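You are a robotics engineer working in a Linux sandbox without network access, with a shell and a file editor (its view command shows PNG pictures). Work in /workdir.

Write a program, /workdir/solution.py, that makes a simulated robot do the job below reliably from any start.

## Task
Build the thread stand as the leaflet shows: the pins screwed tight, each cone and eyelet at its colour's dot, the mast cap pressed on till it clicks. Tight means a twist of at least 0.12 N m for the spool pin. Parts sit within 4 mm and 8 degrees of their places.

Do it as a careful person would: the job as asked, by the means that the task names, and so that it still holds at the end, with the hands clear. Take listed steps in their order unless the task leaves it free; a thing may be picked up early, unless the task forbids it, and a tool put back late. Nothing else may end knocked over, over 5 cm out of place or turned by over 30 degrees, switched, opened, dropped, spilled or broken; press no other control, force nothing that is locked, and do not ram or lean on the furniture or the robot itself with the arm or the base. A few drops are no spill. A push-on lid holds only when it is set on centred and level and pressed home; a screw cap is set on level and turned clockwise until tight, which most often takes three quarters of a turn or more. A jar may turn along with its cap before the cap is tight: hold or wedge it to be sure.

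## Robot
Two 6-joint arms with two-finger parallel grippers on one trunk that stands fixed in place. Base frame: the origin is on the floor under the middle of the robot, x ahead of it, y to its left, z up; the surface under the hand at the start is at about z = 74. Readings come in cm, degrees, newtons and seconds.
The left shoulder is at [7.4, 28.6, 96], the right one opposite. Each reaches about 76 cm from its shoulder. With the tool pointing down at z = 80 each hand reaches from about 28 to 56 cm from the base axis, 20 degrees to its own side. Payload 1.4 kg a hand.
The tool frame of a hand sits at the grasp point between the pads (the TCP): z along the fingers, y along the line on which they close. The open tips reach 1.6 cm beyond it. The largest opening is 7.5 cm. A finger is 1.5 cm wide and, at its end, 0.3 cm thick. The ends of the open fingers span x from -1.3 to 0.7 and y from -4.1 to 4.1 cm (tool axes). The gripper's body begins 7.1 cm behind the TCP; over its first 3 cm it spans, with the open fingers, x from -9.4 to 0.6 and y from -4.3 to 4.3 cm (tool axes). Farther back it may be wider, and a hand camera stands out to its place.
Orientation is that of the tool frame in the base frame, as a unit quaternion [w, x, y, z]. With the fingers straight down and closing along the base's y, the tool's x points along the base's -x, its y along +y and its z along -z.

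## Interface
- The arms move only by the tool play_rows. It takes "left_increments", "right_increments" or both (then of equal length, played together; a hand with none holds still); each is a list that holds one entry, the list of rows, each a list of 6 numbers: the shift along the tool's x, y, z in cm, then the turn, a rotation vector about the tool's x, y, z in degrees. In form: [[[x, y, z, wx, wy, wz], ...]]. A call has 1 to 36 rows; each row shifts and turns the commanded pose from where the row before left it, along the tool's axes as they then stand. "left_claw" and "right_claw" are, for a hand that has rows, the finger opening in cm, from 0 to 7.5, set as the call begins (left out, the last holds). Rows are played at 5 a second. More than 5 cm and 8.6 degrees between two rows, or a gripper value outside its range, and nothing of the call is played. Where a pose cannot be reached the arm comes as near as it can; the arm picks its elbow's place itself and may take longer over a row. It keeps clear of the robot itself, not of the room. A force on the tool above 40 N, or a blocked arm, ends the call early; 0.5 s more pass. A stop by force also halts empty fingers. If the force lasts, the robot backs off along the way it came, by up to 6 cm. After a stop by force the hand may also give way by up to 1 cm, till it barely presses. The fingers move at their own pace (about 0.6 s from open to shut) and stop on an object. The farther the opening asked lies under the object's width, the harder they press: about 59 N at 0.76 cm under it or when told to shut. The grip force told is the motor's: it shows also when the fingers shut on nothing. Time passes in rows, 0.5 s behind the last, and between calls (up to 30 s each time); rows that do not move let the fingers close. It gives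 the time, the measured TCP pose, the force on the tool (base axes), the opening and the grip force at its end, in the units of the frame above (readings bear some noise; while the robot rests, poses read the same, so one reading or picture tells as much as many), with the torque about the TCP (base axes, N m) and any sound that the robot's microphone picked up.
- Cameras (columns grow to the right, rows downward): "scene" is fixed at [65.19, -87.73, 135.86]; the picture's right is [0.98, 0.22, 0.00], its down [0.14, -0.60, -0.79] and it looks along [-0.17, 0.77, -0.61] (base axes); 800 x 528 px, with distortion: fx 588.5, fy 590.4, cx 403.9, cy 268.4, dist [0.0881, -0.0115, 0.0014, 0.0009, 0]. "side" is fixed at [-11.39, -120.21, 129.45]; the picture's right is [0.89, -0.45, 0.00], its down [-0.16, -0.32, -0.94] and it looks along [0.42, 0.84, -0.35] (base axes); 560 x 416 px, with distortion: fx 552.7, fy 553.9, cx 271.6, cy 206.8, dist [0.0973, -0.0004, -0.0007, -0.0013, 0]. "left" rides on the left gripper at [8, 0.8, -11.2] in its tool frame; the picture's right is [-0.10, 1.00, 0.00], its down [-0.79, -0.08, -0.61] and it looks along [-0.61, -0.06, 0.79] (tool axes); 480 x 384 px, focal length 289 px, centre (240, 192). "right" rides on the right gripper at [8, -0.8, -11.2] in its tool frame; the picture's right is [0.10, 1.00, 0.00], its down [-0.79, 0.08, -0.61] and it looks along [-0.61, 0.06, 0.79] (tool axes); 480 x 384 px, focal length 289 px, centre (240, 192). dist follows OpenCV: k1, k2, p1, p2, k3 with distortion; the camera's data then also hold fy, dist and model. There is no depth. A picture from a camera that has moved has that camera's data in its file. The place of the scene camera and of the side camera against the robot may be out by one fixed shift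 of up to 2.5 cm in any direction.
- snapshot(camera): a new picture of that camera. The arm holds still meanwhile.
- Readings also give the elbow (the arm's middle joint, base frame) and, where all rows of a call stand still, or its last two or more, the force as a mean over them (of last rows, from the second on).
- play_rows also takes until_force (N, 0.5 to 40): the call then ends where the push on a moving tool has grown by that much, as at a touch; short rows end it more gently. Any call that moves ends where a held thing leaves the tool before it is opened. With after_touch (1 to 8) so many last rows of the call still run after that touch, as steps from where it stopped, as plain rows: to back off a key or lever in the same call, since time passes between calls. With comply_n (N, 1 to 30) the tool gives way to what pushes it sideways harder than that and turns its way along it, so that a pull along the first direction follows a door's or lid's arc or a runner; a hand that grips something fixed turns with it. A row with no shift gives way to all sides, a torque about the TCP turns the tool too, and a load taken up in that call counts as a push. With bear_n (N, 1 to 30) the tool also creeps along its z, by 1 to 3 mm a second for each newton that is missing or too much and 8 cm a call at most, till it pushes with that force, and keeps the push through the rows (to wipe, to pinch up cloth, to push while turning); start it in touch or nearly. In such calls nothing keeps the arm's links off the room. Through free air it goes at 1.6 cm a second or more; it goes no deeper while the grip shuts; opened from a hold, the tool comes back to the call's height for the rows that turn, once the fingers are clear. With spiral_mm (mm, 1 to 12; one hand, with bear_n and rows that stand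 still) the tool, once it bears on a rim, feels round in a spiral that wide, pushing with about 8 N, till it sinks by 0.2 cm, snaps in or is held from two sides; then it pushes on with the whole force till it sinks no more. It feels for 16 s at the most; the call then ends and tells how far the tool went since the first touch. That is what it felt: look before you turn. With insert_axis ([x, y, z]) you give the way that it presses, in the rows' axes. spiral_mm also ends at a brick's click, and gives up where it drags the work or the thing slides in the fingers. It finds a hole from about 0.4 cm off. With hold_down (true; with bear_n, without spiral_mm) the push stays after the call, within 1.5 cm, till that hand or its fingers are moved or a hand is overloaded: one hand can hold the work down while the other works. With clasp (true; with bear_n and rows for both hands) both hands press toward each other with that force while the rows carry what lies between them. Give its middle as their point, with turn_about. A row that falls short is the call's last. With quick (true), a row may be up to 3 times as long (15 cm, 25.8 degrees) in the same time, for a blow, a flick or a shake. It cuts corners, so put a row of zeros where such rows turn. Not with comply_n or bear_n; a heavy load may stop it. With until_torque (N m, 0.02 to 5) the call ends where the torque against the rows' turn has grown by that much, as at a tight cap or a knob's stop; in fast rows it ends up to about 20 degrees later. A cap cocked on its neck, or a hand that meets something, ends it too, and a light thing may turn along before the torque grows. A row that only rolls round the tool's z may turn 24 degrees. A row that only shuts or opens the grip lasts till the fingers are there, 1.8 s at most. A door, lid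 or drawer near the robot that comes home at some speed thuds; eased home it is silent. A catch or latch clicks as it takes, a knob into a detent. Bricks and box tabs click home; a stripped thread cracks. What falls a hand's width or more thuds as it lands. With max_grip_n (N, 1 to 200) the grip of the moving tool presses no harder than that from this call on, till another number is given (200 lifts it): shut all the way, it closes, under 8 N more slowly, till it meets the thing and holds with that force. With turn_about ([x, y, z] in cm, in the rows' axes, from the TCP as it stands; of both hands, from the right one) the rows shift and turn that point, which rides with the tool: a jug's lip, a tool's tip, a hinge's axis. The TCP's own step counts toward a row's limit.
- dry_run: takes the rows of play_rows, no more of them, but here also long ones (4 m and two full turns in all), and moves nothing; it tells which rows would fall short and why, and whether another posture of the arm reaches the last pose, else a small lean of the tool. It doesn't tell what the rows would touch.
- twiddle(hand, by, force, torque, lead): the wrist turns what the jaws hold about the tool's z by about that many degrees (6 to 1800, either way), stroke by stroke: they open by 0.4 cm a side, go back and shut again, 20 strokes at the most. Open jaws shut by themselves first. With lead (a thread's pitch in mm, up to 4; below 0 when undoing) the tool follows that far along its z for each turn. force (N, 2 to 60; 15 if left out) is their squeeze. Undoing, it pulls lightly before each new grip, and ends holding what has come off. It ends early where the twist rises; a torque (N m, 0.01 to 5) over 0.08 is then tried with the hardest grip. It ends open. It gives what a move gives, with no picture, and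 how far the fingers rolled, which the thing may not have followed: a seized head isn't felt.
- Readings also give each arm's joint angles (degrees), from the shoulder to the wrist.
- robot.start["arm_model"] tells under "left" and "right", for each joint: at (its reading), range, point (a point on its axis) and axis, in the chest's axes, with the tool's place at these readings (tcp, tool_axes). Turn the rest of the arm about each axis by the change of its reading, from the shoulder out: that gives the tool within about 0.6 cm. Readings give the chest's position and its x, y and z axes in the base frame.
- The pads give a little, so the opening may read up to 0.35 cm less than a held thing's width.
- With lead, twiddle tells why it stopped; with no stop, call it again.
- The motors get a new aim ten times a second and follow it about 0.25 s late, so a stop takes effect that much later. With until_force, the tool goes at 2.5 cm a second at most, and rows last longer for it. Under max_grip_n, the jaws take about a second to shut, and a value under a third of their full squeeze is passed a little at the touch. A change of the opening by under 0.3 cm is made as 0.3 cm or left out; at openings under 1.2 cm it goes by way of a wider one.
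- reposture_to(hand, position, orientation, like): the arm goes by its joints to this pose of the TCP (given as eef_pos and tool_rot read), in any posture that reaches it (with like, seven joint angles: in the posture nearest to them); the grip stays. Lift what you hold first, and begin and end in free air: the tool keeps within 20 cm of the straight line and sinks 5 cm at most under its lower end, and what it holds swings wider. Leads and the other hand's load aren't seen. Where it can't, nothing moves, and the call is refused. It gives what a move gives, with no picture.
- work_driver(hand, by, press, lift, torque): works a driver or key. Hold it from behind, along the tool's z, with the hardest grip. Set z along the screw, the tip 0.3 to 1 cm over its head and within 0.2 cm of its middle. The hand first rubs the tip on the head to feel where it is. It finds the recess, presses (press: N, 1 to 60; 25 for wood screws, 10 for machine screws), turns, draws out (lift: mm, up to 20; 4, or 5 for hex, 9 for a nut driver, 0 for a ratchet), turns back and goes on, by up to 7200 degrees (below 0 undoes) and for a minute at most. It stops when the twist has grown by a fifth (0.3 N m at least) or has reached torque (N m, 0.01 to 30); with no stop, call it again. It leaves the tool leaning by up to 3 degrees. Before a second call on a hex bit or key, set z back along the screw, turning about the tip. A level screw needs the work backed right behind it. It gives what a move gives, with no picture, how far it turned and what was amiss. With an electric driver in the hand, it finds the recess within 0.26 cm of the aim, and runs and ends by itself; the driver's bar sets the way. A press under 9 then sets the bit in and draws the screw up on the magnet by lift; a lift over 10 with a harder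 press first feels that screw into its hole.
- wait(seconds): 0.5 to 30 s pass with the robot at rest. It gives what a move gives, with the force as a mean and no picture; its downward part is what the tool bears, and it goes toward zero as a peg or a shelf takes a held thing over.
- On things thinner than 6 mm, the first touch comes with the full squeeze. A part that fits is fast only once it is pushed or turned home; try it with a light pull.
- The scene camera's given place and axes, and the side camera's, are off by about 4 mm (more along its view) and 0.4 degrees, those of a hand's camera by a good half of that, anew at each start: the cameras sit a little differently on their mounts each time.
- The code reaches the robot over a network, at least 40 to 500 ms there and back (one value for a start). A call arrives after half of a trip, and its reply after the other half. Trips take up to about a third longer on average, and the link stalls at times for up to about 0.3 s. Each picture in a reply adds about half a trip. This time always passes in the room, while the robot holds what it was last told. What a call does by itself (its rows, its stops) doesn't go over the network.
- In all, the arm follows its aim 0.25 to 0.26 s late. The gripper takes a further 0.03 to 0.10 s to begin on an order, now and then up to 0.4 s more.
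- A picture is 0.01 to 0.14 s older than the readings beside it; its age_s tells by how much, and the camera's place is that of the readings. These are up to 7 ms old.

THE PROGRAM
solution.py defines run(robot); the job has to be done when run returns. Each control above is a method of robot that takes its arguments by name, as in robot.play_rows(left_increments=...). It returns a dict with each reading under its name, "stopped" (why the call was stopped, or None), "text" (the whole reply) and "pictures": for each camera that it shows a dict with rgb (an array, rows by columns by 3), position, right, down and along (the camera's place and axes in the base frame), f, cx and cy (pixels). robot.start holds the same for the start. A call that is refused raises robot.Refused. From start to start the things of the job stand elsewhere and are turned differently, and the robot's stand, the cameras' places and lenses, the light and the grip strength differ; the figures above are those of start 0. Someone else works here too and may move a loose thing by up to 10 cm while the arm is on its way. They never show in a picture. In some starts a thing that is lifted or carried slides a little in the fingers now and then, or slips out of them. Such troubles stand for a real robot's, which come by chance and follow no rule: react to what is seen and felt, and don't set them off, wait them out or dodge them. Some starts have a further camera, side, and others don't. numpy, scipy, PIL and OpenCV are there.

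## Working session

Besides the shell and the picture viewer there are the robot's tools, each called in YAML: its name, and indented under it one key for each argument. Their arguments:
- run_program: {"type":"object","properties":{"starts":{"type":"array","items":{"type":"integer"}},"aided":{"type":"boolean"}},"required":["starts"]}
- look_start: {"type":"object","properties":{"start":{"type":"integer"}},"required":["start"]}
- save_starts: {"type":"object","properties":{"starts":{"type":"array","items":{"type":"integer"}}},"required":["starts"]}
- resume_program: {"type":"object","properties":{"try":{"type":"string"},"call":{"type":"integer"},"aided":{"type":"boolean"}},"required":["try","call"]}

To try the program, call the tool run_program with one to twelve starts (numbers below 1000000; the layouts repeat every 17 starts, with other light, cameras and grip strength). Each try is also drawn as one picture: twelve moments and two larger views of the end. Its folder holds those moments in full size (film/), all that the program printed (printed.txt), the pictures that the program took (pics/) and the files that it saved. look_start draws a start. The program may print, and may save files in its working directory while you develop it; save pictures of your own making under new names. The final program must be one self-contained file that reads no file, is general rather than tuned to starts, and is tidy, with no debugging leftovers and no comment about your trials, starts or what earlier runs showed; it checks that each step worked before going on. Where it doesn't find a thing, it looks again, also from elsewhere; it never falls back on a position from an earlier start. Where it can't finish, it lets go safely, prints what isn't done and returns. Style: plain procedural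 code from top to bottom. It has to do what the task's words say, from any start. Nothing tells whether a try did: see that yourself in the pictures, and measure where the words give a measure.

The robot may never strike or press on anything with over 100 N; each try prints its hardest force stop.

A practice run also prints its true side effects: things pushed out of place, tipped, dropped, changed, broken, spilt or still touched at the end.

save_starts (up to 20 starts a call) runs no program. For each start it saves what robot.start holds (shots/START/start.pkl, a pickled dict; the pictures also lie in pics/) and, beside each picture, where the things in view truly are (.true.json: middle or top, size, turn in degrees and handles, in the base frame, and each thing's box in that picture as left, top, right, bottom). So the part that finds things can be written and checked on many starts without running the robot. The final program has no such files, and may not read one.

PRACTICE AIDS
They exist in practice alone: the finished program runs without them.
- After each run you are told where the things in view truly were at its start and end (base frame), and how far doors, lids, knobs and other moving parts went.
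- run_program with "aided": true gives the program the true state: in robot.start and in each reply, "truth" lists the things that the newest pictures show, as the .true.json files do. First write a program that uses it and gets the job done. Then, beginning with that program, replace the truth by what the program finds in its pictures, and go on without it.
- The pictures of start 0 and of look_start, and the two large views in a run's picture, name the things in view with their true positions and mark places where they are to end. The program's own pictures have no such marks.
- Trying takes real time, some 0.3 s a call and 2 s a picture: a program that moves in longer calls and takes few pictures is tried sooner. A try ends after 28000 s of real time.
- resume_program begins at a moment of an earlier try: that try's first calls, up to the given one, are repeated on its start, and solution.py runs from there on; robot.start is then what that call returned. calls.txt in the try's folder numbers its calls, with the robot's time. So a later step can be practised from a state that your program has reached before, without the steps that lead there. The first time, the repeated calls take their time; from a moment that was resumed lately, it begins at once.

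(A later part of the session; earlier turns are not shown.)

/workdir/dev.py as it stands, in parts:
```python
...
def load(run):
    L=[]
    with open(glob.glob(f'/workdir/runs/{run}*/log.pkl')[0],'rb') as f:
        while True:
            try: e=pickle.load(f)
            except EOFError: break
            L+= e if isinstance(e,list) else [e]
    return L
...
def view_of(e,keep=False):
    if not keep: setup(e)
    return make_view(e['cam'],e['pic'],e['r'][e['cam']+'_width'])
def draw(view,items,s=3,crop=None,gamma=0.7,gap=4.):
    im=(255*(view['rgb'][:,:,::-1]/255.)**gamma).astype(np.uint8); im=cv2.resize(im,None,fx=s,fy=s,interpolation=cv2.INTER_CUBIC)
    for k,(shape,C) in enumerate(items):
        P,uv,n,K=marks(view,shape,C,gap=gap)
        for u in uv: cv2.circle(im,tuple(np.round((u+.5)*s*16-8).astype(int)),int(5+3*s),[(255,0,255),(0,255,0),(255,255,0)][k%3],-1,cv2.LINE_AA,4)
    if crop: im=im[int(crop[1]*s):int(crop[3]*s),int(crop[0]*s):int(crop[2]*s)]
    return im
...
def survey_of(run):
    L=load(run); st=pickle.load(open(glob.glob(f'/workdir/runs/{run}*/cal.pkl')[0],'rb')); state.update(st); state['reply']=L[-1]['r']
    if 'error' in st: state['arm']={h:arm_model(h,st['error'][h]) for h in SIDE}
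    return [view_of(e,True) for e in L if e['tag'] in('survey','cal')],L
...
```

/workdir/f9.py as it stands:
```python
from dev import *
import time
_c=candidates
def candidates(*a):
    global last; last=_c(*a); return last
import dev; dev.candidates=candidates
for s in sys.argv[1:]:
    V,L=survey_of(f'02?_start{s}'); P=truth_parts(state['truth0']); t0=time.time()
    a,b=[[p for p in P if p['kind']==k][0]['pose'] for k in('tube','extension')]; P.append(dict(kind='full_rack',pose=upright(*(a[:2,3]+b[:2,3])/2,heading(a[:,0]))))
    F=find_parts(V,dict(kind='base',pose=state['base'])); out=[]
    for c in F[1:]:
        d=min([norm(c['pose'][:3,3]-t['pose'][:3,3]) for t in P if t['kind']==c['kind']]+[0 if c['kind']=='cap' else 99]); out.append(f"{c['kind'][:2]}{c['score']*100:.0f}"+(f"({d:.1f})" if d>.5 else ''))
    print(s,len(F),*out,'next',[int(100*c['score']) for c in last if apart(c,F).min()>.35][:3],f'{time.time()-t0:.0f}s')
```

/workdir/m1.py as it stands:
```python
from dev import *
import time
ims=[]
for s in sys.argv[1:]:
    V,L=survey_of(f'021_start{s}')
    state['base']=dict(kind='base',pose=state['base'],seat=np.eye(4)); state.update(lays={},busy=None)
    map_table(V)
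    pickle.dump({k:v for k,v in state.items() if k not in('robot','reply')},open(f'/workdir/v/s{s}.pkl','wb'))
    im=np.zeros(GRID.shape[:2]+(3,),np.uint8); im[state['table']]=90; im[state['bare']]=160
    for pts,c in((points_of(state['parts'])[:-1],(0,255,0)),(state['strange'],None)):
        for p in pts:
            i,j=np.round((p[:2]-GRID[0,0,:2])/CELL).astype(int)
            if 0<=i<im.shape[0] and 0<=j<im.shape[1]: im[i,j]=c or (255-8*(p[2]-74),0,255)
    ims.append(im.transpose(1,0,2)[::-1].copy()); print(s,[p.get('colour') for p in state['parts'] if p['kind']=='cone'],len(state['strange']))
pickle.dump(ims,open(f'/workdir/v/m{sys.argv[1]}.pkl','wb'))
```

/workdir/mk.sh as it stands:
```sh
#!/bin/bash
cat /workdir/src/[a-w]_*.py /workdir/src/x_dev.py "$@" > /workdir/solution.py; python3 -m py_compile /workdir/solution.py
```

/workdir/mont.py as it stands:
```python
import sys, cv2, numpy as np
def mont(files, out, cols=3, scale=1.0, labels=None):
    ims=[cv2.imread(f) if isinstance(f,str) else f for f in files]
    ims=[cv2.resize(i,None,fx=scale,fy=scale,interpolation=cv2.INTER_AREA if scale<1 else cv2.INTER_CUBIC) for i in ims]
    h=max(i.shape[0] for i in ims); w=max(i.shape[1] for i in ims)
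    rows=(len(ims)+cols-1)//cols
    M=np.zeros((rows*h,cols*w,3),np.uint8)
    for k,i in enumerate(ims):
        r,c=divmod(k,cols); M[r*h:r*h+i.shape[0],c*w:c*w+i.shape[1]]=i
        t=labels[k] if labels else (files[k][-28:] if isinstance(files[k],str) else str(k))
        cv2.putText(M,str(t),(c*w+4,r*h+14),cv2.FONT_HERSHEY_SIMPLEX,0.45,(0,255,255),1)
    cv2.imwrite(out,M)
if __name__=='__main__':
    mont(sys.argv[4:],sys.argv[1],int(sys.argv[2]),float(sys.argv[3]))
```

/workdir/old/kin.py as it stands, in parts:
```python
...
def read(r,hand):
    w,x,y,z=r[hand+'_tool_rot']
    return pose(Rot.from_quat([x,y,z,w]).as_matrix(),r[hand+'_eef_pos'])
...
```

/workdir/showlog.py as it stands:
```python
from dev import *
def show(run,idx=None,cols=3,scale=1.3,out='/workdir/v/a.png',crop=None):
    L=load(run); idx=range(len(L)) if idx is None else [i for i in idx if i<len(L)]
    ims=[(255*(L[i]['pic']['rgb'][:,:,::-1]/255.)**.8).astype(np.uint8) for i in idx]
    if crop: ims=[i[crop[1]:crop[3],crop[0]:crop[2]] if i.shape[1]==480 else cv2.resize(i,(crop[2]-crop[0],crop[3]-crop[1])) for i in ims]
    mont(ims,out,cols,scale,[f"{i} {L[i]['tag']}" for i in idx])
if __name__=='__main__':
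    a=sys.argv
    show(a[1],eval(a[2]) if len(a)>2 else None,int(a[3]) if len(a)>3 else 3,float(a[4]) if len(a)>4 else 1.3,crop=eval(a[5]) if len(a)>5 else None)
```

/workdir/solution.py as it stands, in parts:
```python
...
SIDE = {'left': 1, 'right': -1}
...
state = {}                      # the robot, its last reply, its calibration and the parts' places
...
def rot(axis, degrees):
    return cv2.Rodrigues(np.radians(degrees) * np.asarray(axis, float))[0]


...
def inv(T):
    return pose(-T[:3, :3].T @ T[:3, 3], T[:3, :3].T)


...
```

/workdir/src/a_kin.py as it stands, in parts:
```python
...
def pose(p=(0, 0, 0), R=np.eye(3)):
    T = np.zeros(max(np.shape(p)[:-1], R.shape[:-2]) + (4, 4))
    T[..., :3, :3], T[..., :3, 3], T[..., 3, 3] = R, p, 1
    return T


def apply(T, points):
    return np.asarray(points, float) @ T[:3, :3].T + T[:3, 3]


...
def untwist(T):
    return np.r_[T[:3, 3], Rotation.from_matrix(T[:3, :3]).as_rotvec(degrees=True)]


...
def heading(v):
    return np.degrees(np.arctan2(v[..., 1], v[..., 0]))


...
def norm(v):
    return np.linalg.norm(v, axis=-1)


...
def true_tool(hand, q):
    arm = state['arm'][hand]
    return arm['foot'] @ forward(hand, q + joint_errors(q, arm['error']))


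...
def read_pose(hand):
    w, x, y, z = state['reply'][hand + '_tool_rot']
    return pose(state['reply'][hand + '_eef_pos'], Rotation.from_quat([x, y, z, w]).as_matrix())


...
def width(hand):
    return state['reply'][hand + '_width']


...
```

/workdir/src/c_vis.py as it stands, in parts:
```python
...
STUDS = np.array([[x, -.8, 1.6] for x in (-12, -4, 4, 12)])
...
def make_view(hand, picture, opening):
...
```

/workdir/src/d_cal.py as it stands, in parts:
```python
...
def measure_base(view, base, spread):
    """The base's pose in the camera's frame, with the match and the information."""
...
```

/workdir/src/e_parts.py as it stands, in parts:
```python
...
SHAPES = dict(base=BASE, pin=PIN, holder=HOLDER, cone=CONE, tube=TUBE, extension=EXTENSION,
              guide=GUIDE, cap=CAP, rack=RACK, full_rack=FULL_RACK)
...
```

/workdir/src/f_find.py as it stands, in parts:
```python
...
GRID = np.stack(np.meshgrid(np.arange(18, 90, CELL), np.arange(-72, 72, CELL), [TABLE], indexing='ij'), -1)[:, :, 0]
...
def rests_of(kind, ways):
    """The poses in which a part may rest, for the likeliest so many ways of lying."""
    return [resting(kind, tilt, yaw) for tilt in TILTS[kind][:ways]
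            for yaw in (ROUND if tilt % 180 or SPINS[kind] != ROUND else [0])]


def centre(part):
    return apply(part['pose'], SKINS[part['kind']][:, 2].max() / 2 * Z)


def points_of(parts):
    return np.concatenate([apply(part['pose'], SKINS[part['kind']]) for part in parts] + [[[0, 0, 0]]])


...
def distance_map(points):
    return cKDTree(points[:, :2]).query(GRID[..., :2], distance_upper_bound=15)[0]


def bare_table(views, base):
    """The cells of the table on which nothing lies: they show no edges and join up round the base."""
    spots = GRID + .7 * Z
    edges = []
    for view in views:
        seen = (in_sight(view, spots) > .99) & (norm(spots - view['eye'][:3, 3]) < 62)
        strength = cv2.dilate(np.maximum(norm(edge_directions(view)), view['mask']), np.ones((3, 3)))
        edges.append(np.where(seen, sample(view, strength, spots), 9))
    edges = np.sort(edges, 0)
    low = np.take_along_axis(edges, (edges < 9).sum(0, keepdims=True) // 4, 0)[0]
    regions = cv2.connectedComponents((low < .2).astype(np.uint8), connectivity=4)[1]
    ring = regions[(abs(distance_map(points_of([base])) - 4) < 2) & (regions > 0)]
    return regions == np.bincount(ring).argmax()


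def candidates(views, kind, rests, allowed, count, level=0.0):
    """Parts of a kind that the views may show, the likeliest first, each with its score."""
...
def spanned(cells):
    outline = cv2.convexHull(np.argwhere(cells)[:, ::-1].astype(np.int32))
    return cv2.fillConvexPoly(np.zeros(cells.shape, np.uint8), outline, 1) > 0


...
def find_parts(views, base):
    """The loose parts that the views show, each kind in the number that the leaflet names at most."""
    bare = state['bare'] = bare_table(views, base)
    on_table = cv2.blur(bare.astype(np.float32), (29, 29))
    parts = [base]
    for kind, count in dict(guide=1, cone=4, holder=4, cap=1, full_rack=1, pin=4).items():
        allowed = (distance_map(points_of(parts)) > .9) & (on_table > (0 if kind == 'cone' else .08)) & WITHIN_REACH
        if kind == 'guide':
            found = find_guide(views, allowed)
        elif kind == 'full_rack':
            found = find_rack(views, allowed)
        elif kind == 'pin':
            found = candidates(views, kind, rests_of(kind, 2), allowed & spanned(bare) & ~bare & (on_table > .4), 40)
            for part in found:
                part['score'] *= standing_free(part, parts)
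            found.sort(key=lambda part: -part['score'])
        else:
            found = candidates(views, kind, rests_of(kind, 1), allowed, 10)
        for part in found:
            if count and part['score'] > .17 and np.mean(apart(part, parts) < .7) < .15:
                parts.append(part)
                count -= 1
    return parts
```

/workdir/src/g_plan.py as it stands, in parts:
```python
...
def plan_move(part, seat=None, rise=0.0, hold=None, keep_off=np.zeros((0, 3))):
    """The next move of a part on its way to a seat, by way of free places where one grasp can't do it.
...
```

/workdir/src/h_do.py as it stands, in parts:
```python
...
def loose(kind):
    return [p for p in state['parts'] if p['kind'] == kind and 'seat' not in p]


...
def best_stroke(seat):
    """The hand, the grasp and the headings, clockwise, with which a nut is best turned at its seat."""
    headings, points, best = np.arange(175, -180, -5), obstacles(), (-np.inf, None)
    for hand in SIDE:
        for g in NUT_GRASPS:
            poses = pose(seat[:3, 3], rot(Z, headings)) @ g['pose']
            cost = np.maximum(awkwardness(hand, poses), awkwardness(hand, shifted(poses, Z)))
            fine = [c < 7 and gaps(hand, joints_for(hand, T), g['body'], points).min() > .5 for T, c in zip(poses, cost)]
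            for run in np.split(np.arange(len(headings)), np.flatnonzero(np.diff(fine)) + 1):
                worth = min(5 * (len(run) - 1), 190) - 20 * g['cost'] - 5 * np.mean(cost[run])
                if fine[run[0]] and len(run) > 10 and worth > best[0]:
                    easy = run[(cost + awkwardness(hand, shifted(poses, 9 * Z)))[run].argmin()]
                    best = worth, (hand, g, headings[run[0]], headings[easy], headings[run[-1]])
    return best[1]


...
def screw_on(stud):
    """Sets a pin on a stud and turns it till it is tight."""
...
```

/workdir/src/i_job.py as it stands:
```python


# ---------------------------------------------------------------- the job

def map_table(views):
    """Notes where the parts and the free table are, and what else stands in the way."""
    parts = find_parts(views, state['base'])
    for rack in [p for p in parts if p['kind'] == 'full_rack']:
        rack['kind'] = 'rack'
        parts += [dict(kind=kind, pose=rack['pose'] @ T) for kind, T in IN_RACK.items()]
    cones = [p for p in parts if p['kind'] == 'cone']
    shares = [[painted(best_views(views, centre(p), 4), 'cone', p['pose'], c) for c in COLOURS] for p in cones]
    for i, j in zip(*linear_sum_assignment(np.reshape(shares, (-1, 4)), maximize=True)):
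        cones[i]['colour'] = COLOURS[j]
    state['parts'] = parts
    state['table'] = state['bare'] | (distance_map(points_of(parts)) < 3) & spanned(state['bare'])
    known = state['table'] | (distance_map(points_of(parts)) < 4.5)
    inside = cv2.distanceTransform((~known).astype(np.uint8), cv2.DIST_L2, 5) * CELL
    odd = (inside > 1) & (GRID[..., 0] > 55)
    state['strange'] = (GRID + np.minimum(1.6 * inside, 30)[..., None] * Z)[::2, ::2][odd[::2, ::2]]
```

View /workdir/v/a.png

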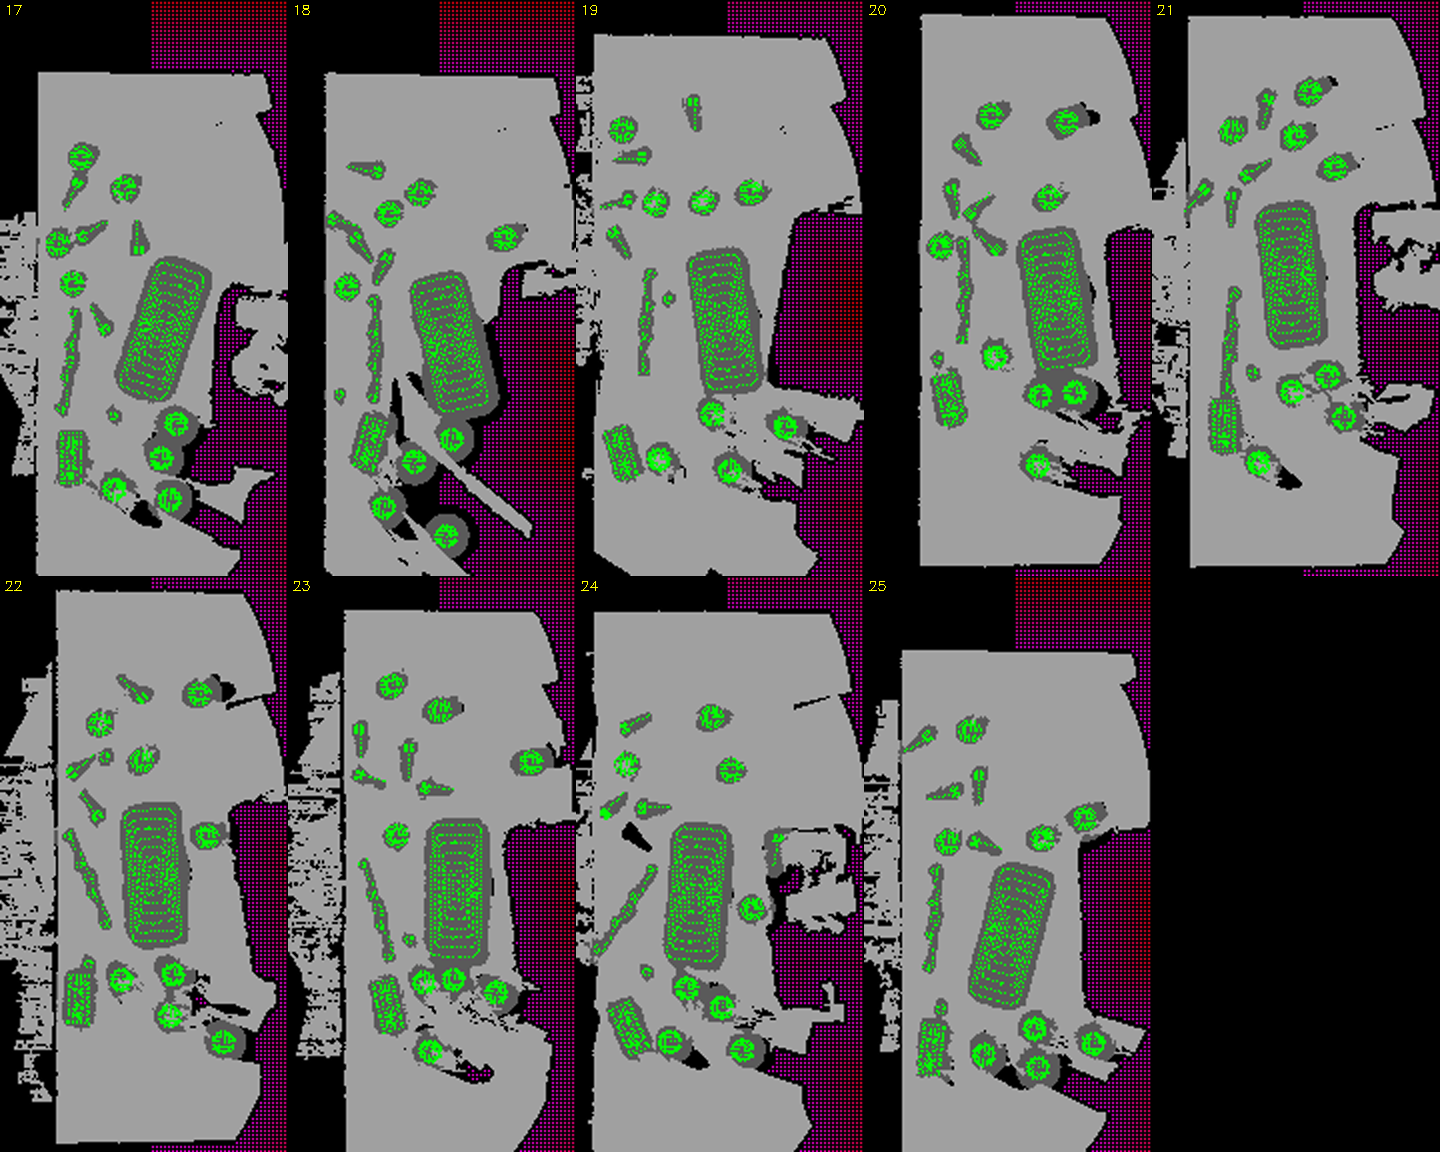

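```bash
cd /workdir && python3 - <<'E'
def sub(f,a,b,n=1):
    s=open(f).read(); assert a in s,(f,a); open(f,'w').write(s.replace(a,b) if n==0 else s.replace(a,b,n))
sub('src/f_find.py','''    regions = cv2.connectedComponents((low < .2).astype(np.uint8), connectivity=4)[1]
    ring = regions[(abs(distance_map(points_of([base])) - 4) < 2) & (regions > 0)]
    return regions == np.bincount(ring).argmax()''','''    plain, block = (low < .2).astype(np.uint8), np.ones((3, 3), np.uint8)
    regions = cv2.connectedComponents(cv2.erode(plain, block, iterations=2), connectivity=4)[1]
    ring = regions[(abs(distance_map(points_of([base])) - 4) < 2) & (regions > 0)]
    bare = (regions == np.bincount(ring).argmax()).astype(np.uint8)
    for _ in range(8):
        bare = cv2.dilate(bare, block) & plain
    return bare > 0''')
E
(python3 m1.py 17 18 19 20 21 & python3 m1.py 22 23 24 25; wait) >/dev/null && python3 -c "
import pickle; from mont import mont
mont(pickle.load(open('v/m17.pkl','rb'))+pickle.load(open('v/m22.pkl','rb')),'v/a.png',9,1.2,[str(i) for i in range(17,26)])"
```

```text
(no output)
```

View /workdir/v/a.png

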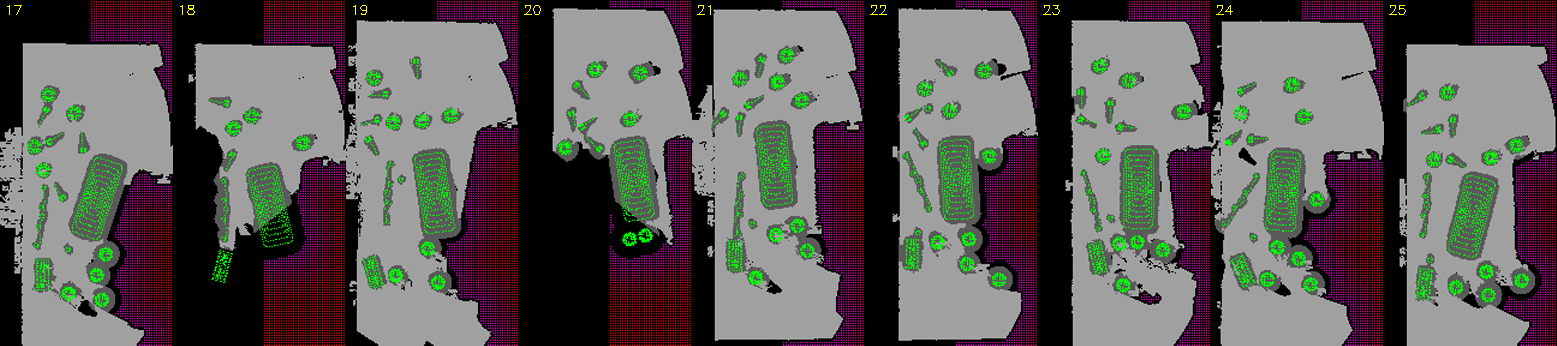

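```bash
cd /workdir && python3 - <<'E'
def sub(f,a,b,n=1):
    s=open(f).read(); assert a in s,(f,a); open(f,'w').write(s.replace(a,b) if n==0 else s.replace(a,b,n))
sub('src/f_find.py','''    plain, block = (low < .2).astype(np.uint8), np.ones((3, 3), np.uint8)
    regions = cv2.connectedComponents(cv2.erode(plain, block, iterations=2), connectivity=4)[1]
    ring = regions[(abs(distance_map(points_of([base])) - 4) < 2) & (regions > 0)]
    bare = (regions == np.bincount(ring).argmax()).astype(np.uint8)
    for _ in range(8):
        bare = cv2.dilate(bare, block) & plain
    return bare > 0''','''    regions = cv2.connectedComponents((low < .2).astype(np.uint8), connectivity=4)[1]
    ring = regions[(abs(distance_map(points_of([base])) - 4) < 2) & (regions > 0)]
    return regions == np.bincount(ring).argmax()''')
sub('src/f_find.py','''            found = candidates(views, kind, rests_of(kind, 2), allowed & spanned(bare) & ~bare & (on_table > .4), 40)
''','''            _, blobs, sizes, _ = cv2.connectedComponentsWithStats(
                (allowed & spanned(bare) & ~bare & (on_table > .4)).astype(np.uint8))
            found = [part for k in np.flatnonzero(sizes[:, 4] > 15)[1:]
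                     for part in candidates(views, kind, rests_of(kind, 2), blobs == k, min(3 + sizes[k, 4] // 25, 12))]
''')
sub('src/i_job.py',"    known = state['table'] |","    state['table'] &= GRID[..., 0] > min(centre(p)[0] for p in parts) - 2.5\n    known = state['table'] |")
E
(python3 f9.py 17 18 19 20 21 & python3 f9.py 22 23 24 25; wait)
```

```text
22 16 gu62 co63 co56 co55 co35 ho52 ho51 ho48 ho46 ca71 fu38 pi40 pi34 pi33 pi31 next [18, 1, 1] 22s
23 16 gu61 co55 co50 co49 co39 ho48 ho48 ho45 ho44 ca72 fu35 pi35 pi34 pi32 pi23 next [8] 22s
24 16 gu61 co64 co56 co55 co48(0.6) ho51 ho49 ho49 ho49 ca74 fu39 pi36 pi30 pi29 pi28 next [11, 3, 2] 22s
25 16 gu58 co58 co55 co49 co45 ho54 ho51 ho50 ho50 ca72 fu38 pi33 pi33 pi29 pi27 next [5] 22s
17 16 gu46 co55 co54 co53(0.5) co48 ho54 ho48 ho45(0.5) ho45(0.5) ca70 fu36 pi35 pi34 pi31 pi21(1.9) next [2, 1, 0] 20s
18 16 gu56 co58 co49 co48 co24 ho52 ho50 ho45 ho36 ca68 fu41 pi37 pi34 pi23 pi21 next [] 15s
19 16 gu54 co61 co55 co52 co50 ho52(0.5) ho50 ho49 ho46 ca73 fu38 pi29(0.8) pi26 pi25(0.5) pi25 next [7, 5, 5] 21s
20 16 gu59 co58 co57 co48 co42 ho53 ho48 ho48 ho40(0.6) ca70 fu37 pi36 pi33 pi33 pi29 next [10, 3, 1] 18s
21 16 gu55 co67 co57 co54 co44 ho51 ho48 ho47 ho40 ca72 fu38 pi39 pi38 pi37 pi31(0.5) next [0, 2, 4] 23s
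```

```bash
cd /workdir && sed -i 's|min(3 + sizes\[k, 4\] // 25, 12)|min(5 + sizes[k, 4] // 20, 14)|' src/f_find.py && (python3 m1.py 17 18 19 20 21 & python3 m1.py 22 23 24 25; wait) >/dev/null
cat > src/x_dev.py <<'E'
import pickle, time, os, glob
np.set_printoptions(precision=2,suppress=True,linewidth=200)
TAG=['']; T0=time.time(); NOTES=open('notes.txt','a',buffering=1)
def fmt(a): return f'{a:.2f}' if isinstance(a,(float,np.floating)) else str(a)
def note(*a): print(*map(fmt,a),file=NOTES)
_command=command
def command(name,**kw):
    r=_command(name,**kw)
    if 'truth' in r: state['truth']=r['truth']
    e={k:str(v)[:110] for k,v in r.items() if not k.startswith(('left_','right_','chest','text','pictures','truth','time')) and v is not None}
    if e: note('  !!',r['time'],e)
    return r
def look(hand,tag=None):
    r=state['robot'].snapshot(camera=hand); p=r['pictures'][hand]
    if 'truth' in r: state['truth']=r['truth']
    import inspect
    e=dict(cam=hand,tag=tag or TAG[0] or inspect.stack()[1].function,pic=p,r={k:v for k,v in state['reply'].items() if k not in('text','pictures','truth')},truth=r.get('truth'),
           error={h:state['arm'][h]['error'].copy() for h in SIDE},mount=state['mount'],parts=[{k:v for k,v in p.items() if k!='grasp'} for p in state['parts']])
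    with open('log.pkl','ab') as f: pickle.dump(e,f)
    state['n']=state.get('n',0)+1
    if e['tag'] not in('survey','calibrate','watch'): note(f"   [{state['n']-1} {e['tag']} t={state['reply']['time']:.0f}]")
    if hand in SIDE: return make_view(hand,p,width(hand))
def save_state(name): pickle.dump({k:v for k,v in state.items() if k not in('robot','reply','lays','n')},open(f'{name}.pkl','wb'))
def load_state(robot,path):
    state.update(pickle.load(open(glob.glob(path)[0],'rb'))); state.update(robot=robot,reply=robot.start,lays={})
    state['told']={h:read_pose(h) for h in SIDE}
def start_no(): return int(os.getcwd().split('start')[-1])
def F(hand):
    r=state['reply']; return f"F={np.array(r[hand+'_wrist_force']).round().astype(int)} M={r[hand+'_wrist_torque']} w={width(hand)} g={r[hand+'_grasp_force']:.0f}"
def truth_near(kind,p):
    L=[t for t in state.get('truth') or [] if t['name'].split()[-1]==kind]
    if L:
        t=min(L,key=lambda t:norm(np.array(t['centre'][:2])-p[:2])); return (np.array(t['centre'])-p).round(2),t['yaw'],t['tilt']
def report(part):
    t=state['reply']['time']; note('DONE',part['kind'],f't={t:.1f} real={time.time()-T0:.0f}',truth_near(part['kind'],centre(part))); save_state(f's{t:.1f}')
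def guarded(fn):
    import traceback
    try: fn()
    except Exception: note(traceback.format_exc()); print(traceback.format_exc()[-400:])
E
cat > src/t15.py <<'E'
def run(robot):
    load_state(robot,f'/workdir/v/s{start_no()}.pkl')
    def job():
        for stud in STUDS[:2]: screw_on(stud)
    guarded(job)
E
./mk.sh src/t15.py && cat > p1.py <<'E'
from dev import *
import time
def note(*a): print(*a)
for s in sys.argv[1:]:
    state.update(pickle.load(open(f'v/s{s}.pkl','rb'))); state['lays']={}
    B=state['base']['pose']
    for stud in STUDS:
        t0=time.time(); seat=B@pose(stud); st=best_stroke(seat)
        if not st: print(s,'no stroke'); continue
        t1=time.time(); M=[plan_move(p,seat,3,st[:2]) for p in loose('pin')]
        print(s,st[0],st[1]['cost']*15,st[2:],[round(float(m['cost']),1) for m in M],f'{t1-t0:.1f} {time.time()-t1:.1f}s')
E
python3 p1.py 17 19
```

```text
17 no stroke
17 no stroke
17 no stroke
17 no stroke
19 no stroke
19 no stroke
19 no stroke
19 no stroke
```

```bash
cd /workdir && python3 - <<'E'
def sub(f,a,b,n=1):
    s=open(f).read(); assert a in s,(f,a); open(f,'w').write(s.replace(a,b) if n==0 else s.replace(a,b,n))
sub('src/h_do.py',"poses = pose(seat[:3, 3], rot(Z, headings)) @ g['pose']","poses = pose(seat[:3, 3] + .3 * Z, rot(Z, headings)) @ g['pose']")
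E
(python3 p1.py 17 19 20 21 > v/o1 & python3 p1.py 18 22 23 24 25 > v/o2; wait; cat v/o1 v/o2)
```

```text
17 right 10.0 (np.int64(125), np.int64(5), np.int64(-105)) [14.4, 13.7, 21.2, 17.2] 0.1 0.6s
17 right 20.0 (np.int64(90), np.int64(15), np.int64(-55)) [15.3, 15.0, 23.1, 18.6] 0.1 0.3s
17 right 40.0 (np.int64(80), np.int64(20), np.int64(-35)) [17.3, 17.5, 24.1, 20.2] 0.0 0.3s
17 no stroke
19 left 10.0 (np.int64(85), np.int64(85), np.int64(-145)) [12.7, 20.3, 12.1, 18.8] 0.1 0.5s
19 right 10.0 (np.int64(145), np.int64(145), np.int64(-85)) [13.6, 21.2, 13.5, 20.5] 0.1 0.2s
19 right 10.0 (np.int64(135), np.int64(20), np.int64(-95)) [12.0, 19.7, 12.0, 18.9] 0.1 0.2s
19 right 10.0 (np.int64(125), np.int64(10), np.int64(-105)) [12.1, 19.8, 12.1, 19.0] 0.1 0.2s
20 left 40.0 (np.int64(30), np.int64(-20), np.int64(-75)) [14.9, 17.5, 17.3, 22.3] 0.0 0.5s
20 left 40.0 (np.int64(0), np.int64(-30), np.int64(-55)) [15.6, 18.2, 18.0, 23.0] 0.0 0.2s
20 no stroke
20 no stroke
21 left 0.0 (np.int64(100), np.int64(70), np.int64(-140)) [9.6, 17.9, 18.3, 12.0] 0.1 0.5s
21 left 10.0 (np.int64(90), np.int64(90), np.int64(-140)) [11.1, 19.3, 19.8, 14.3] 0.1 0.2s
21 right 20.0 (np.int64(100), np.int64(35), np.int64(-35)) [11.6, 19.9, 21.0, 15.0] 0.1 0.2s
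21 right 10.0 (np.int64(135), np.int64(135), np.int64(-95)) [11.0, 19.3, 20.4, 14.4] 0.1 0.2s
18 right 30.0 (np.int64(55), np.int64(5), np.int64(-65)) [16.8, 16.1, 15.4, 22.2] 0.1 0.6s
18 right 20.0 (np.int64(75), np.int64(15), np.int64(-50)) [15.7, 17.8, 14.2, 20.9] 0.1 0.2s
18 right 20.0 (np.int64(75), np.int64(20), np.int64(-35)) [16.0, 18.0, 14.5, 21.1] 0.0 0.2s
18 right 40.0 (np.int64(95), np.int64(30), np.int64(-35)) [18.1, 16.6, 16.7, 23.8] 0.1 0.2s
22 left 20.0 (np.int64(40), np.int64(-25), np.int64(-90)) [5.1, 21.0, 13.7, 12.0] 0.1 0.5s
22 left 40.0 (np.int64(30), np.int64(-30), np.int64(-90)) [7.4, 23.2, 16.0, 14.1] 0.0 0.2s
22 right 40.0 (np.int64(95), np.int64(25), np.int64(-45)) [13.4, 23.5, 16.5, 15.6] 0.1 0.2s
22 right 20.0 (np.int64(45), np.int64(15), np.int64(-60)) [11.4, 21.6, 14.3, 13.6] 0.1 0.2s
23 left 40.0 (np.int64(30), np.int64(-25), np.int64(-80)) [14.8, 17.3, 24.5, 21.9] 0.0 0.5s
23 right 40.0 (np.int64(85), np.int64(25), np.int64(-15)) [15.8, 17.9, 25.0, 22.3] 0.0 0.2s
23 right 40.0 (np.int64(75), np.int64(20), np.int64(-45)) [15.6, 17.8, 24.8, 22.2] 0.1 0.2s
23 right 20.0 (np.int64(35), np.int64(10), np.int64(-65)) [13.9, 16.1, 23.2, 20.5] 0.1 0.2s
24 left 10.0 (np.int64(80), np.int64(-30), np.int64(-150)) [18.6, 18.9, 17.7, 10.7] 0.1 0.6s
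24 right 10.0 (np.int64(145), np.int64(145), np.int64(-85)) [18.7, 19.3, 17.1, 12.1] 0.1 0.2s
24 right 0.0 (np.int64(140), np.int64(-75), np.int64(-95)) [17.7, 18.3, 16.1, 11.1] 0.1 0.3s
24 right 0.0 (np.int64(130), np.int64(-50), np.int64(-55)) [17.0, 17.6, 15.4, 10.4] 0.1 0.3s
25 right 0.0 (np.int64(115), np.int64(-95), np.int64(-120)) [18.5, 18.1, 13.7, 22.0] 0.1 0.6s
25 right 10.0 (np.int64(120), np.int64(5), np.int64(-105)) [18.8, 18.4, 14.0, 22.3] 0.1 0.2s
25 right 30.0 (np.int64(90), np.int64(15), np.int64(-60)) [20.6, 20.1, 14.7, 21.1] 0.1 0.2s
25 right 40.0 (np.int64(80), np.int64(20), np.int64(-35)) [21.9, 21.4, 15.9, 22.2] 0.0 0.2s
```

```bash
cd /workdir && sed -i 's|awkwardness(hand, shifted(poses, 9 \* Z))|awkwardness(hand, shifted(poses, 3 * Z))|' src/h_do.py && ./mk.sh src/t15.py
```

```text
(no output)
```

resume_program:
  try: "021_start19"
  call: 64
  aided: true

```text
start 19: the program ran to its end; ended at 269 s after 90 calls; force stops 1, the hardest at 51 N; side effects: none; picture: runs/022_start19/film.png
truly, at the start (base frame, cm): thread stand base middle [54.5, -8.5, 76.2], turned -81.0 degrees; cone holder middle [37.6, 20.9, 76.2], turned -60.0 degrees; thread cone middle [56.2, -45.7, 79.5], turned -140.0 degrees; cone holder middle [49.5, 21.2, 76.2], turned 3.0 degrees; thread cone middle [38.7, -42.9, 79.5], turned -98.0 degrees; cone holder middle [29.8, 39.0, 76.2], turned -5.0 degrees; thread cone middle [70.0, -34.8, 79.5], turned -19.0 degrees; cone holder middle [61.3, 23.7, 76.2], turned -102.0 degrees; thread cone middle [51.9, -31.7, 79.5], turned -40.0 degrees; mast tube middle [28.2, -38.6, 81.0], turned -73.0 degrees; mast extension middle [30.1, -44.7, 81.1], turned -73.0 degrees; thread guide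 middle [35.3, -8.7, 74.7], turned 87.0 degrees; spool pin middle [29.0, 10.4, 74.7], turned -53.0 degrees; spool pin middle [27.6, 20.8, 74.7], turned -168.0 degrees; spool pin middle [31.3, 32.2, 74.7], turned -175.0 degrees; spool pin middle [47.5, 43.0, 74.7], turned -74.0 degrees
truly, at the end (base frame, cm): thread stand base middle [54.9, -8.8, 76.2], turned -82.0 degrees; cone holder middle [37.6, 20.9, 76.2], turned -60.0 degrees; thread cone middle [56.2, -45.7, 79.5], turned -140.0 degrees; cone holder middle [49.5, 21.2, 76.2], turned 3.0 degrees; thread cone middle [38.7, -42.9, 79.5], turned -98.0 degrees; cone holder middle [29.8, 39.0, 76.2], turned -5.0 degrees; thread cone middle [70.0, -34.8, 79.5], turned -19.0 degrees; cone holder middle [61.3, 23.7, 76.2], turned -102.0 degrees; thread cone middle [51.9, -31.7, 79.5], turned -40.0 degrees; mast tube middle [28.2, -38.6, 81.0], turned -73.0 degrees; mast extension middle [30.1, -44.7, 81.1], turned -73.0 degrees; thread guide middle [35.3, -8.7, 74.7], turned 87.0 degrees; spool pin middle [29.0, 10.4, 74.7], turned -53.0 degrees; spool pin middle [27.6, 20.8, 74.7], turned -168.0 degrees; spool pin middle [31.3, 32.2, 74.7], turned -175.0 degrees; spool pin middle [60.3, 2.4, 75.7], turned 109.0 degrees
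ine 174, in command
    state['reply'] = getattr(state['robot'], name)(**arguments)
                     ~~~~~~~~~~~~~~~~~~~~~~~~~~~~~^^^^^^^^^^^^^
           ~~~~~~~~~~~~^^
Refused: row 1 steps farther than a row can; nothing moved
```

```bash
cd /workdir && cut -c1-220 runs/022_start19/notes.txt | head -70; python3 showlog.py 022 None 4 0.8
```

```text
stroke left 0.67 85 -30 -145
move 12.14 False [47.1  43.15 74.78] [48.5 45.  74. ] 1.00 [-0.41  6.35]
  !! 88.60 {"left joints allow a turn about the tool's z of": '[30.0, -210.0]'}
   [0 take t=89]
take pin left [ 0.24  0.01  0.08 -0.    0.69 -0.08] 0.34 0.24
  !! 90.00 {"left joints allow a turn about the tool's z of": '[30.0, -210.0]'}
  !! 90.80 {"left joints allow a turn about the tool's z of": '[30.0, -210.0]'}
  !! 91.70 {"left joints allow a turn about the tool's z of": '[30.0, -210.0]'}
  !! 92.60 {"left joints allow a turn about the tool's z of": '[30.0, -210.0]'}
  !! 93.80 {"left joints allow a turn about the tool's z of": '[30.0, -210.0]'}
 down [ 0.03 -0.02  0.1 ] F=[1 0 3] M=[-0.1, 0.06, 0.01] w=2.4 g=0
  !! 95.70 {"left joints allow a turn about the tool's z of": '[30.0, -210.0]'}
 shut F=[0 0 3] M=[-0.03, 0.0, 0.0] w=0.51 g=32
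  !! 97.00 {"left joints allow a turn about the tool's z of": '[30.0, -210.0]'}
  !! 103.80 {"left joints allow a turn about the tool's z of": '[110.0, -120.0]'}
  !! 104.70 {"left joints allow a turn about the tool's z of": '[110.0, -120.0]'}
   [1 look_in_hand t=105]
 held [-0.04 -0.   -0.04  0.13 -0.01 -0.16] 0.78
  !! 105.90 {"left joints allow a turn about the tool's z of": '[110.0, -120.0]'}
  !! 106.80 {"left joints allow a turn about the tool's z of": '[110.0, -120.0]'}
  !! 107.60 {"left joints allow a turn about the tool's z of": '[110.0, -120.0]'}
  !! 109.30 {"left joints allow a turn about the tool's z of": '[110.0, -120.0]'}
 set [ 0.08 -0.05  0.04] F=[-2  0  3] M=[-0.02, -0.01, -0.01] w=0.51 g=32
  !! 110.10 {"left joints allow a turn about the tool's z of": '[110.0, -120.0]'}
  !! 111.40 {"left joints allow a turn about the tool's z of": '[110.0, -120.0]'}
  !! 112.80 {"left joints allow a turn about the tool's z of": '[110.0, -120.0]'}
move 4.79 True [48.5  45.   77.88] [52.07  3.08 75.6 ] 1.00 [-0.98  1.86]
  !! 117.10 {"left joints allow a turn about the tool's z of": '[110.0, -120.0]'}
   [2 take t=117]
take pin left [ 0.17 -0.02 -0.    0.   -0.    0.  ] 0.67 0.36
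  !! 119.20 {"left joints allow a turn about the tool's z of": '[110.0, -120.0]'}
  !! 120.10 {"left joints allow a turn about the tool's z of": '[110.0, -120.0]'}
  !! 121.00 {"left joints allow a turn about the tool's z of": '[110.0, -120.0]'}
  !! 121.90 {"left joints allow a turn about the tool's z of": '[110.0, -120.0]'}
  !! 123.10 {"left joints allow a turn about the tool's z of": '[110.0, -120.0]'}
 down [ 0.04 -0.    0.2 ] F=[-1 -1  2] M=[-0.03, 0.01, 0.01] w=3.92 g=0
  !! 125.30 {"left joints allow a turn about the tool's z of": '[110.0, -120.0]'}
 shut F=[1 0 0] M=[-0.05, 0.04, 0.04] w=2.08 g=32
  !! 126.80 {"left joints allow a turn about the tool's z of": '[110.0, -120.0]'}
  !! 132.60 {"left joints allow a turn about the tool's z of": '[120.0, -120.0]'}
  !! 133.50 {"left joints allow a turn about the tool's z of": '[120.0, -120.0]'}
  !! 134.50 {"left joints allow a turn about the tool's z of": '[120.0, -120.0]'}
   [3 look_in_hand t=134]
 held [-0.07 -0.02 -0.04 -0.45 -0.14  0.1 ] 0.73
 target [ 1.18 -0.15  0.25] 0.67 [ 1.18 -0.15  0.25] 0.68
  !! 135.60 {"left joints allow a turn about the tool's z of": '[120.0, -120.0]'}
  !! 136.50 {"left joints allow a turn about the tool's z of": '[120.0, -120.0]'}
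  !! 137.30 {"left joints allow a turn about the tool's z of": '[120.0, -120.0]'}
  !! 138.40 {"left joints allow a turn about the tool's z of": '[120.0, -120.0]'}
  level 0.60 [-0.04 -0.02  1.01] F=[ 3 -2  5] M=[0.06, 0.08, 0.02] w=2.08 g=31
  !! 139.30 {"left joints allow a turn about the tool's z of": '[120.0, -120.0]'}
  level 0.20 [-0.16  0.06  0.86] F=[ 3 -1 11] M=[0.12, 0.14, -0.01] w=2.08 g=31
  !! 143.30 {"left joints allow a turn about the tool's z of": '[0.0, 0.0]'}
 back [ 0.29 -0.18  0.78] F=[-7  4  8] M=[0.15, 0.03, -0.07] w=2.08 g=31
  !! 150.20 {"left joints allow a turn about the tool's z of": '[0.0, 0.0]'}
 turn [0.69 0.5  0.87] F=[-1  4  6] M=[0.03, 0.03, 0.07] w=2.08 g=31
  !! 151.40 {"left joints allow a turn about the tool's z of": '[0.0, 0.0]'}
 pull [ 1.01 -0.47  1.44] F=[-1  0  0] M=[-0.2, -0.38, 0.02] w=2.08 g=31
  !! 152.70 {"left joints allow a turn about the tool's z of": '[0.0, 0.0]'}
  !! 154.00 {"left joints allow a turn about the tool's z of": '[0.0, 0.0]'}
  !! 157.80 {"left joints allow a turn about the tool's z of": '[0.0, 0.0]'}
  !! 158.60 {"left joints allow a turn about the tool's z of": '[0.0, 0.0]'}
  !! 159.50 {"left joints allow a turn about the tool's z of": '[0.0, 0.0]'}
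  !! 160.30 {"left joints allow a turn about the tool's z of": '[0.0, 0.0]'}
  !! 163.10 {"left joints allow a turn about the tool's z of": '[0.0, 0.0]'}
  !! 170.20 {"left joints allow a turn about the tool's z of": '[0.0, 0.0]'}
  !! 171.60 {"left joints allow a turn about the tool's z of": '[0.0, 0.0]'}
  !! 175.30 {"left joints allow a turn about the tool's z of": '[0.0, 0.0]'}
  !! 176.20 {"left joints allow a turn about the tool's z of": '[0.0, 0.0]'}
  !! 177.00 {"left joints allow a turn about the tool's z of": '[10.0, 0.0]'}
```

View /workdir/v/a.png

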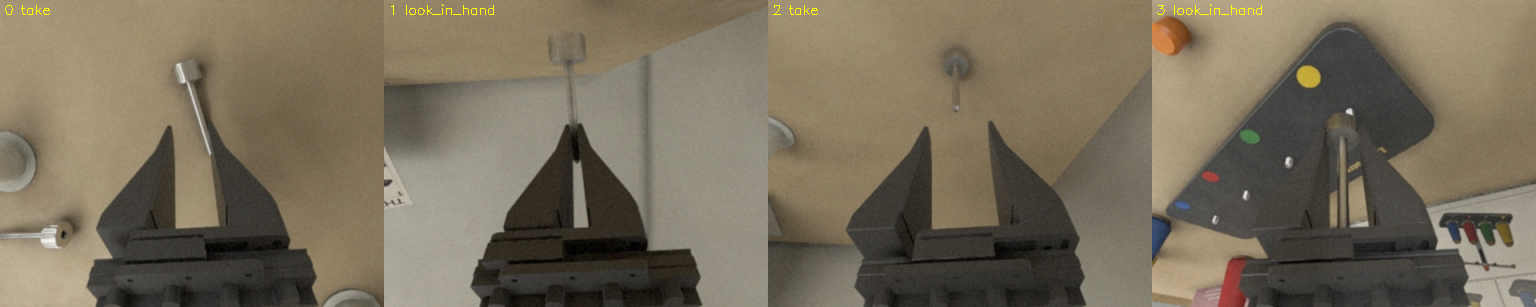

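```bash
cd /workdir && sed -i "s/if not k.startswith(('left_','right_','chest','text','pictures','truth','time')) and v is not None}/if not k.startswith(('left_','right_','chest','text','pictures','truth','time')) and 'joints allow' not in k and v is not None}/" src/x_dev.py && cat > ov.py <<'E'
from dev import *
def ov(run,idx,s=2,cols=2,crop=None):
    L=load(run); ims=[]
    for i in idx:
        e=L[i]; v=view_of(e); T=true_tool(v['hand'],v['q'])
        ims.append(draw(v,[(SHAPES[p['kind']],inv(v['eye'])@(T@p['held'] if 'held' in p else p['pose'])) for p in e['parts'] if norm((T@p['held'] if 'held' in p else p['pose'])[:3,3]-T[:3,3])<25],s,crop or (60,0,420,250)))
    mont(ims,'v/a.png',cols,1,[f"{i} {L[i]['tag']}" for i in idx])
if __name__=='__main__': ov(sys.argv[1],eval(sys.argv[2]),*[eval(a) for a in sys.argv[3:]])
E
python3 ov.py 022 [0,3]
```

```text
(no output)
```

View /workdir/v/a.png

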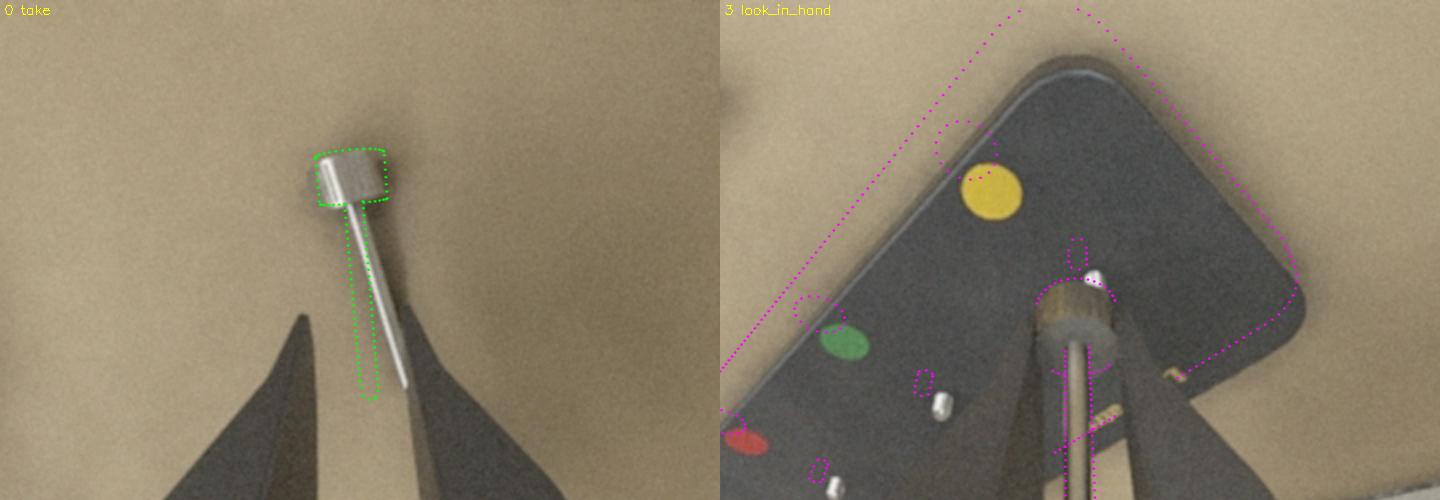

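```bash
cd /workdir && cat > q1.py <<'E'
from dev import *
L=load('022'); e=L[3]; v=view_of(e); print(v['q'],e['r']['left_joint angles'],[t for t in e['truth'] if 'base' in t['name']][0]['centre'])
print(state['arm']['left']['error']); print(v['eye'][:3,3], e['pic']['age_s'] if 'age_s' in e['pic'] else e['pic'].keys())
B=e['parts'][0]['pose']; print(B[:2,3],heading(B[:,0]))
C,m,_=measure_base(v,B,2); print(m,untwist(inv(inv(v['eye'])@B)@C), (v['eye']@C)[:3,3])
old={}
exec(open('old/src2/a_kin.py').read(),old); old['state'].update(mount=state['mount'],error={'left':state['arm']['left']['error']})
print(old['true_camera']('left',v['q'])[:3,3])
V,L=survey_of('021_start19')
for v in V:
    if v['hand']=='left':
        C,m,_=measure_base(v,B,1); print(v['q'].round(),round(m,2),(v['eye']@C@inv(B))[:3,:3].trace().round(4),apply(v['eye']@C,STUDS[0])-apply(B,STUDS[0]))
E
python3 q1.py; cat runs/021_start19/printed.txt
```

```text
[-30.88  69.13  34.44  62.09   1.74  -1.56] [30.9, 69.1, 0.0, 34.4, 62.1, 88.2, 1.6] [54.5, -8.5, 76.2]
[-0.49  0.7  -0.23  5.01 -1.78  0.63 -0.1   0.17  0.04 -0.06 -0.93 -0.03 -0.12  0.23  0.04 -0.05 -0.46 -0.07 -0.05 -0.  ]
[43.71  8.88 90.59] 0.048
[54.62 -8.67] -81.57692073849861
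0.7546592 [ 0.5   1.24  0.18  1.16 -0.24  0.2 ] [55.92 -8.98 74.18]
[43.71  8.88 90.59]
[27. 14. 93. 79. -2.  9.] 0.0 3.0 [0. 0. 0.]
[12.  8. 98. 68.  0.  5.] 0.98 2.9999 [-0.28  0.23 -0.42]
[ 11.   9. 101.  44.   1.   4.] 0.0 3.0 [ 0. -0. -0.]
[-24.  20.  86.  48.  -5. -12.] 0.89 3.0 [-0.04  0.24 -0.08]
[-35.  22.  80.  69.  -2. -16.] 0.94 3.0 [-0.18  0.19 -0.15]
[-47.  39.  54.  83.   1. -19.] 0.95 2.9998 [-0.46  0.34 -0.29]
[-17.   9.  97.  85.  -1.  -7.] 1.0 2.9997 [-0.73  0.18 -0.66]
[-39.  39.  68.  42.   1.   1.] 0.92 3.0 [ 0.05  0.03 -0.04]
[-74.  51.  52.  69. -48. -81.] 0.93 3.0 [-0.1   0.03  0.01]
[-69.  16. 110.  23. -40. -48.] 0.93 3.0 [ 0.01 -0.01  0.06]
[-38.  -7. 139.  -2.   2.   1.] 0.91 3.0 [-0.02 -0.09  0.04]
[-22.  33.  61.  66.  22.  44.] 0.84 3.0 [-0.14  0.07  0.05]
[ -8.  17. 109.  25.  43.  50.] 0.87 3.0 [-0.12  0.08 -0.02]
[-3. 54. 47. 75. 50. 85.] 0.77 2.9999 [ 0.47 -0.11 -0.03]
  !! left hand out of reach, approached as far as the arm can row 3 (row 3: joint 4 at its end (1 is at the shoulder); short by 1.2 cm and 2.0 degrees)
  !! right hand out of reach, approached as far as the arm can row 3 (row 3: joint 4 at its end (1 is at the shoulder); short by 1.1 cm and 2.0 degrees)
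[98 60 91 93 94 91 85 86 78 96 78 95 94 95 91 88] [ 0.12 -0.17]
```

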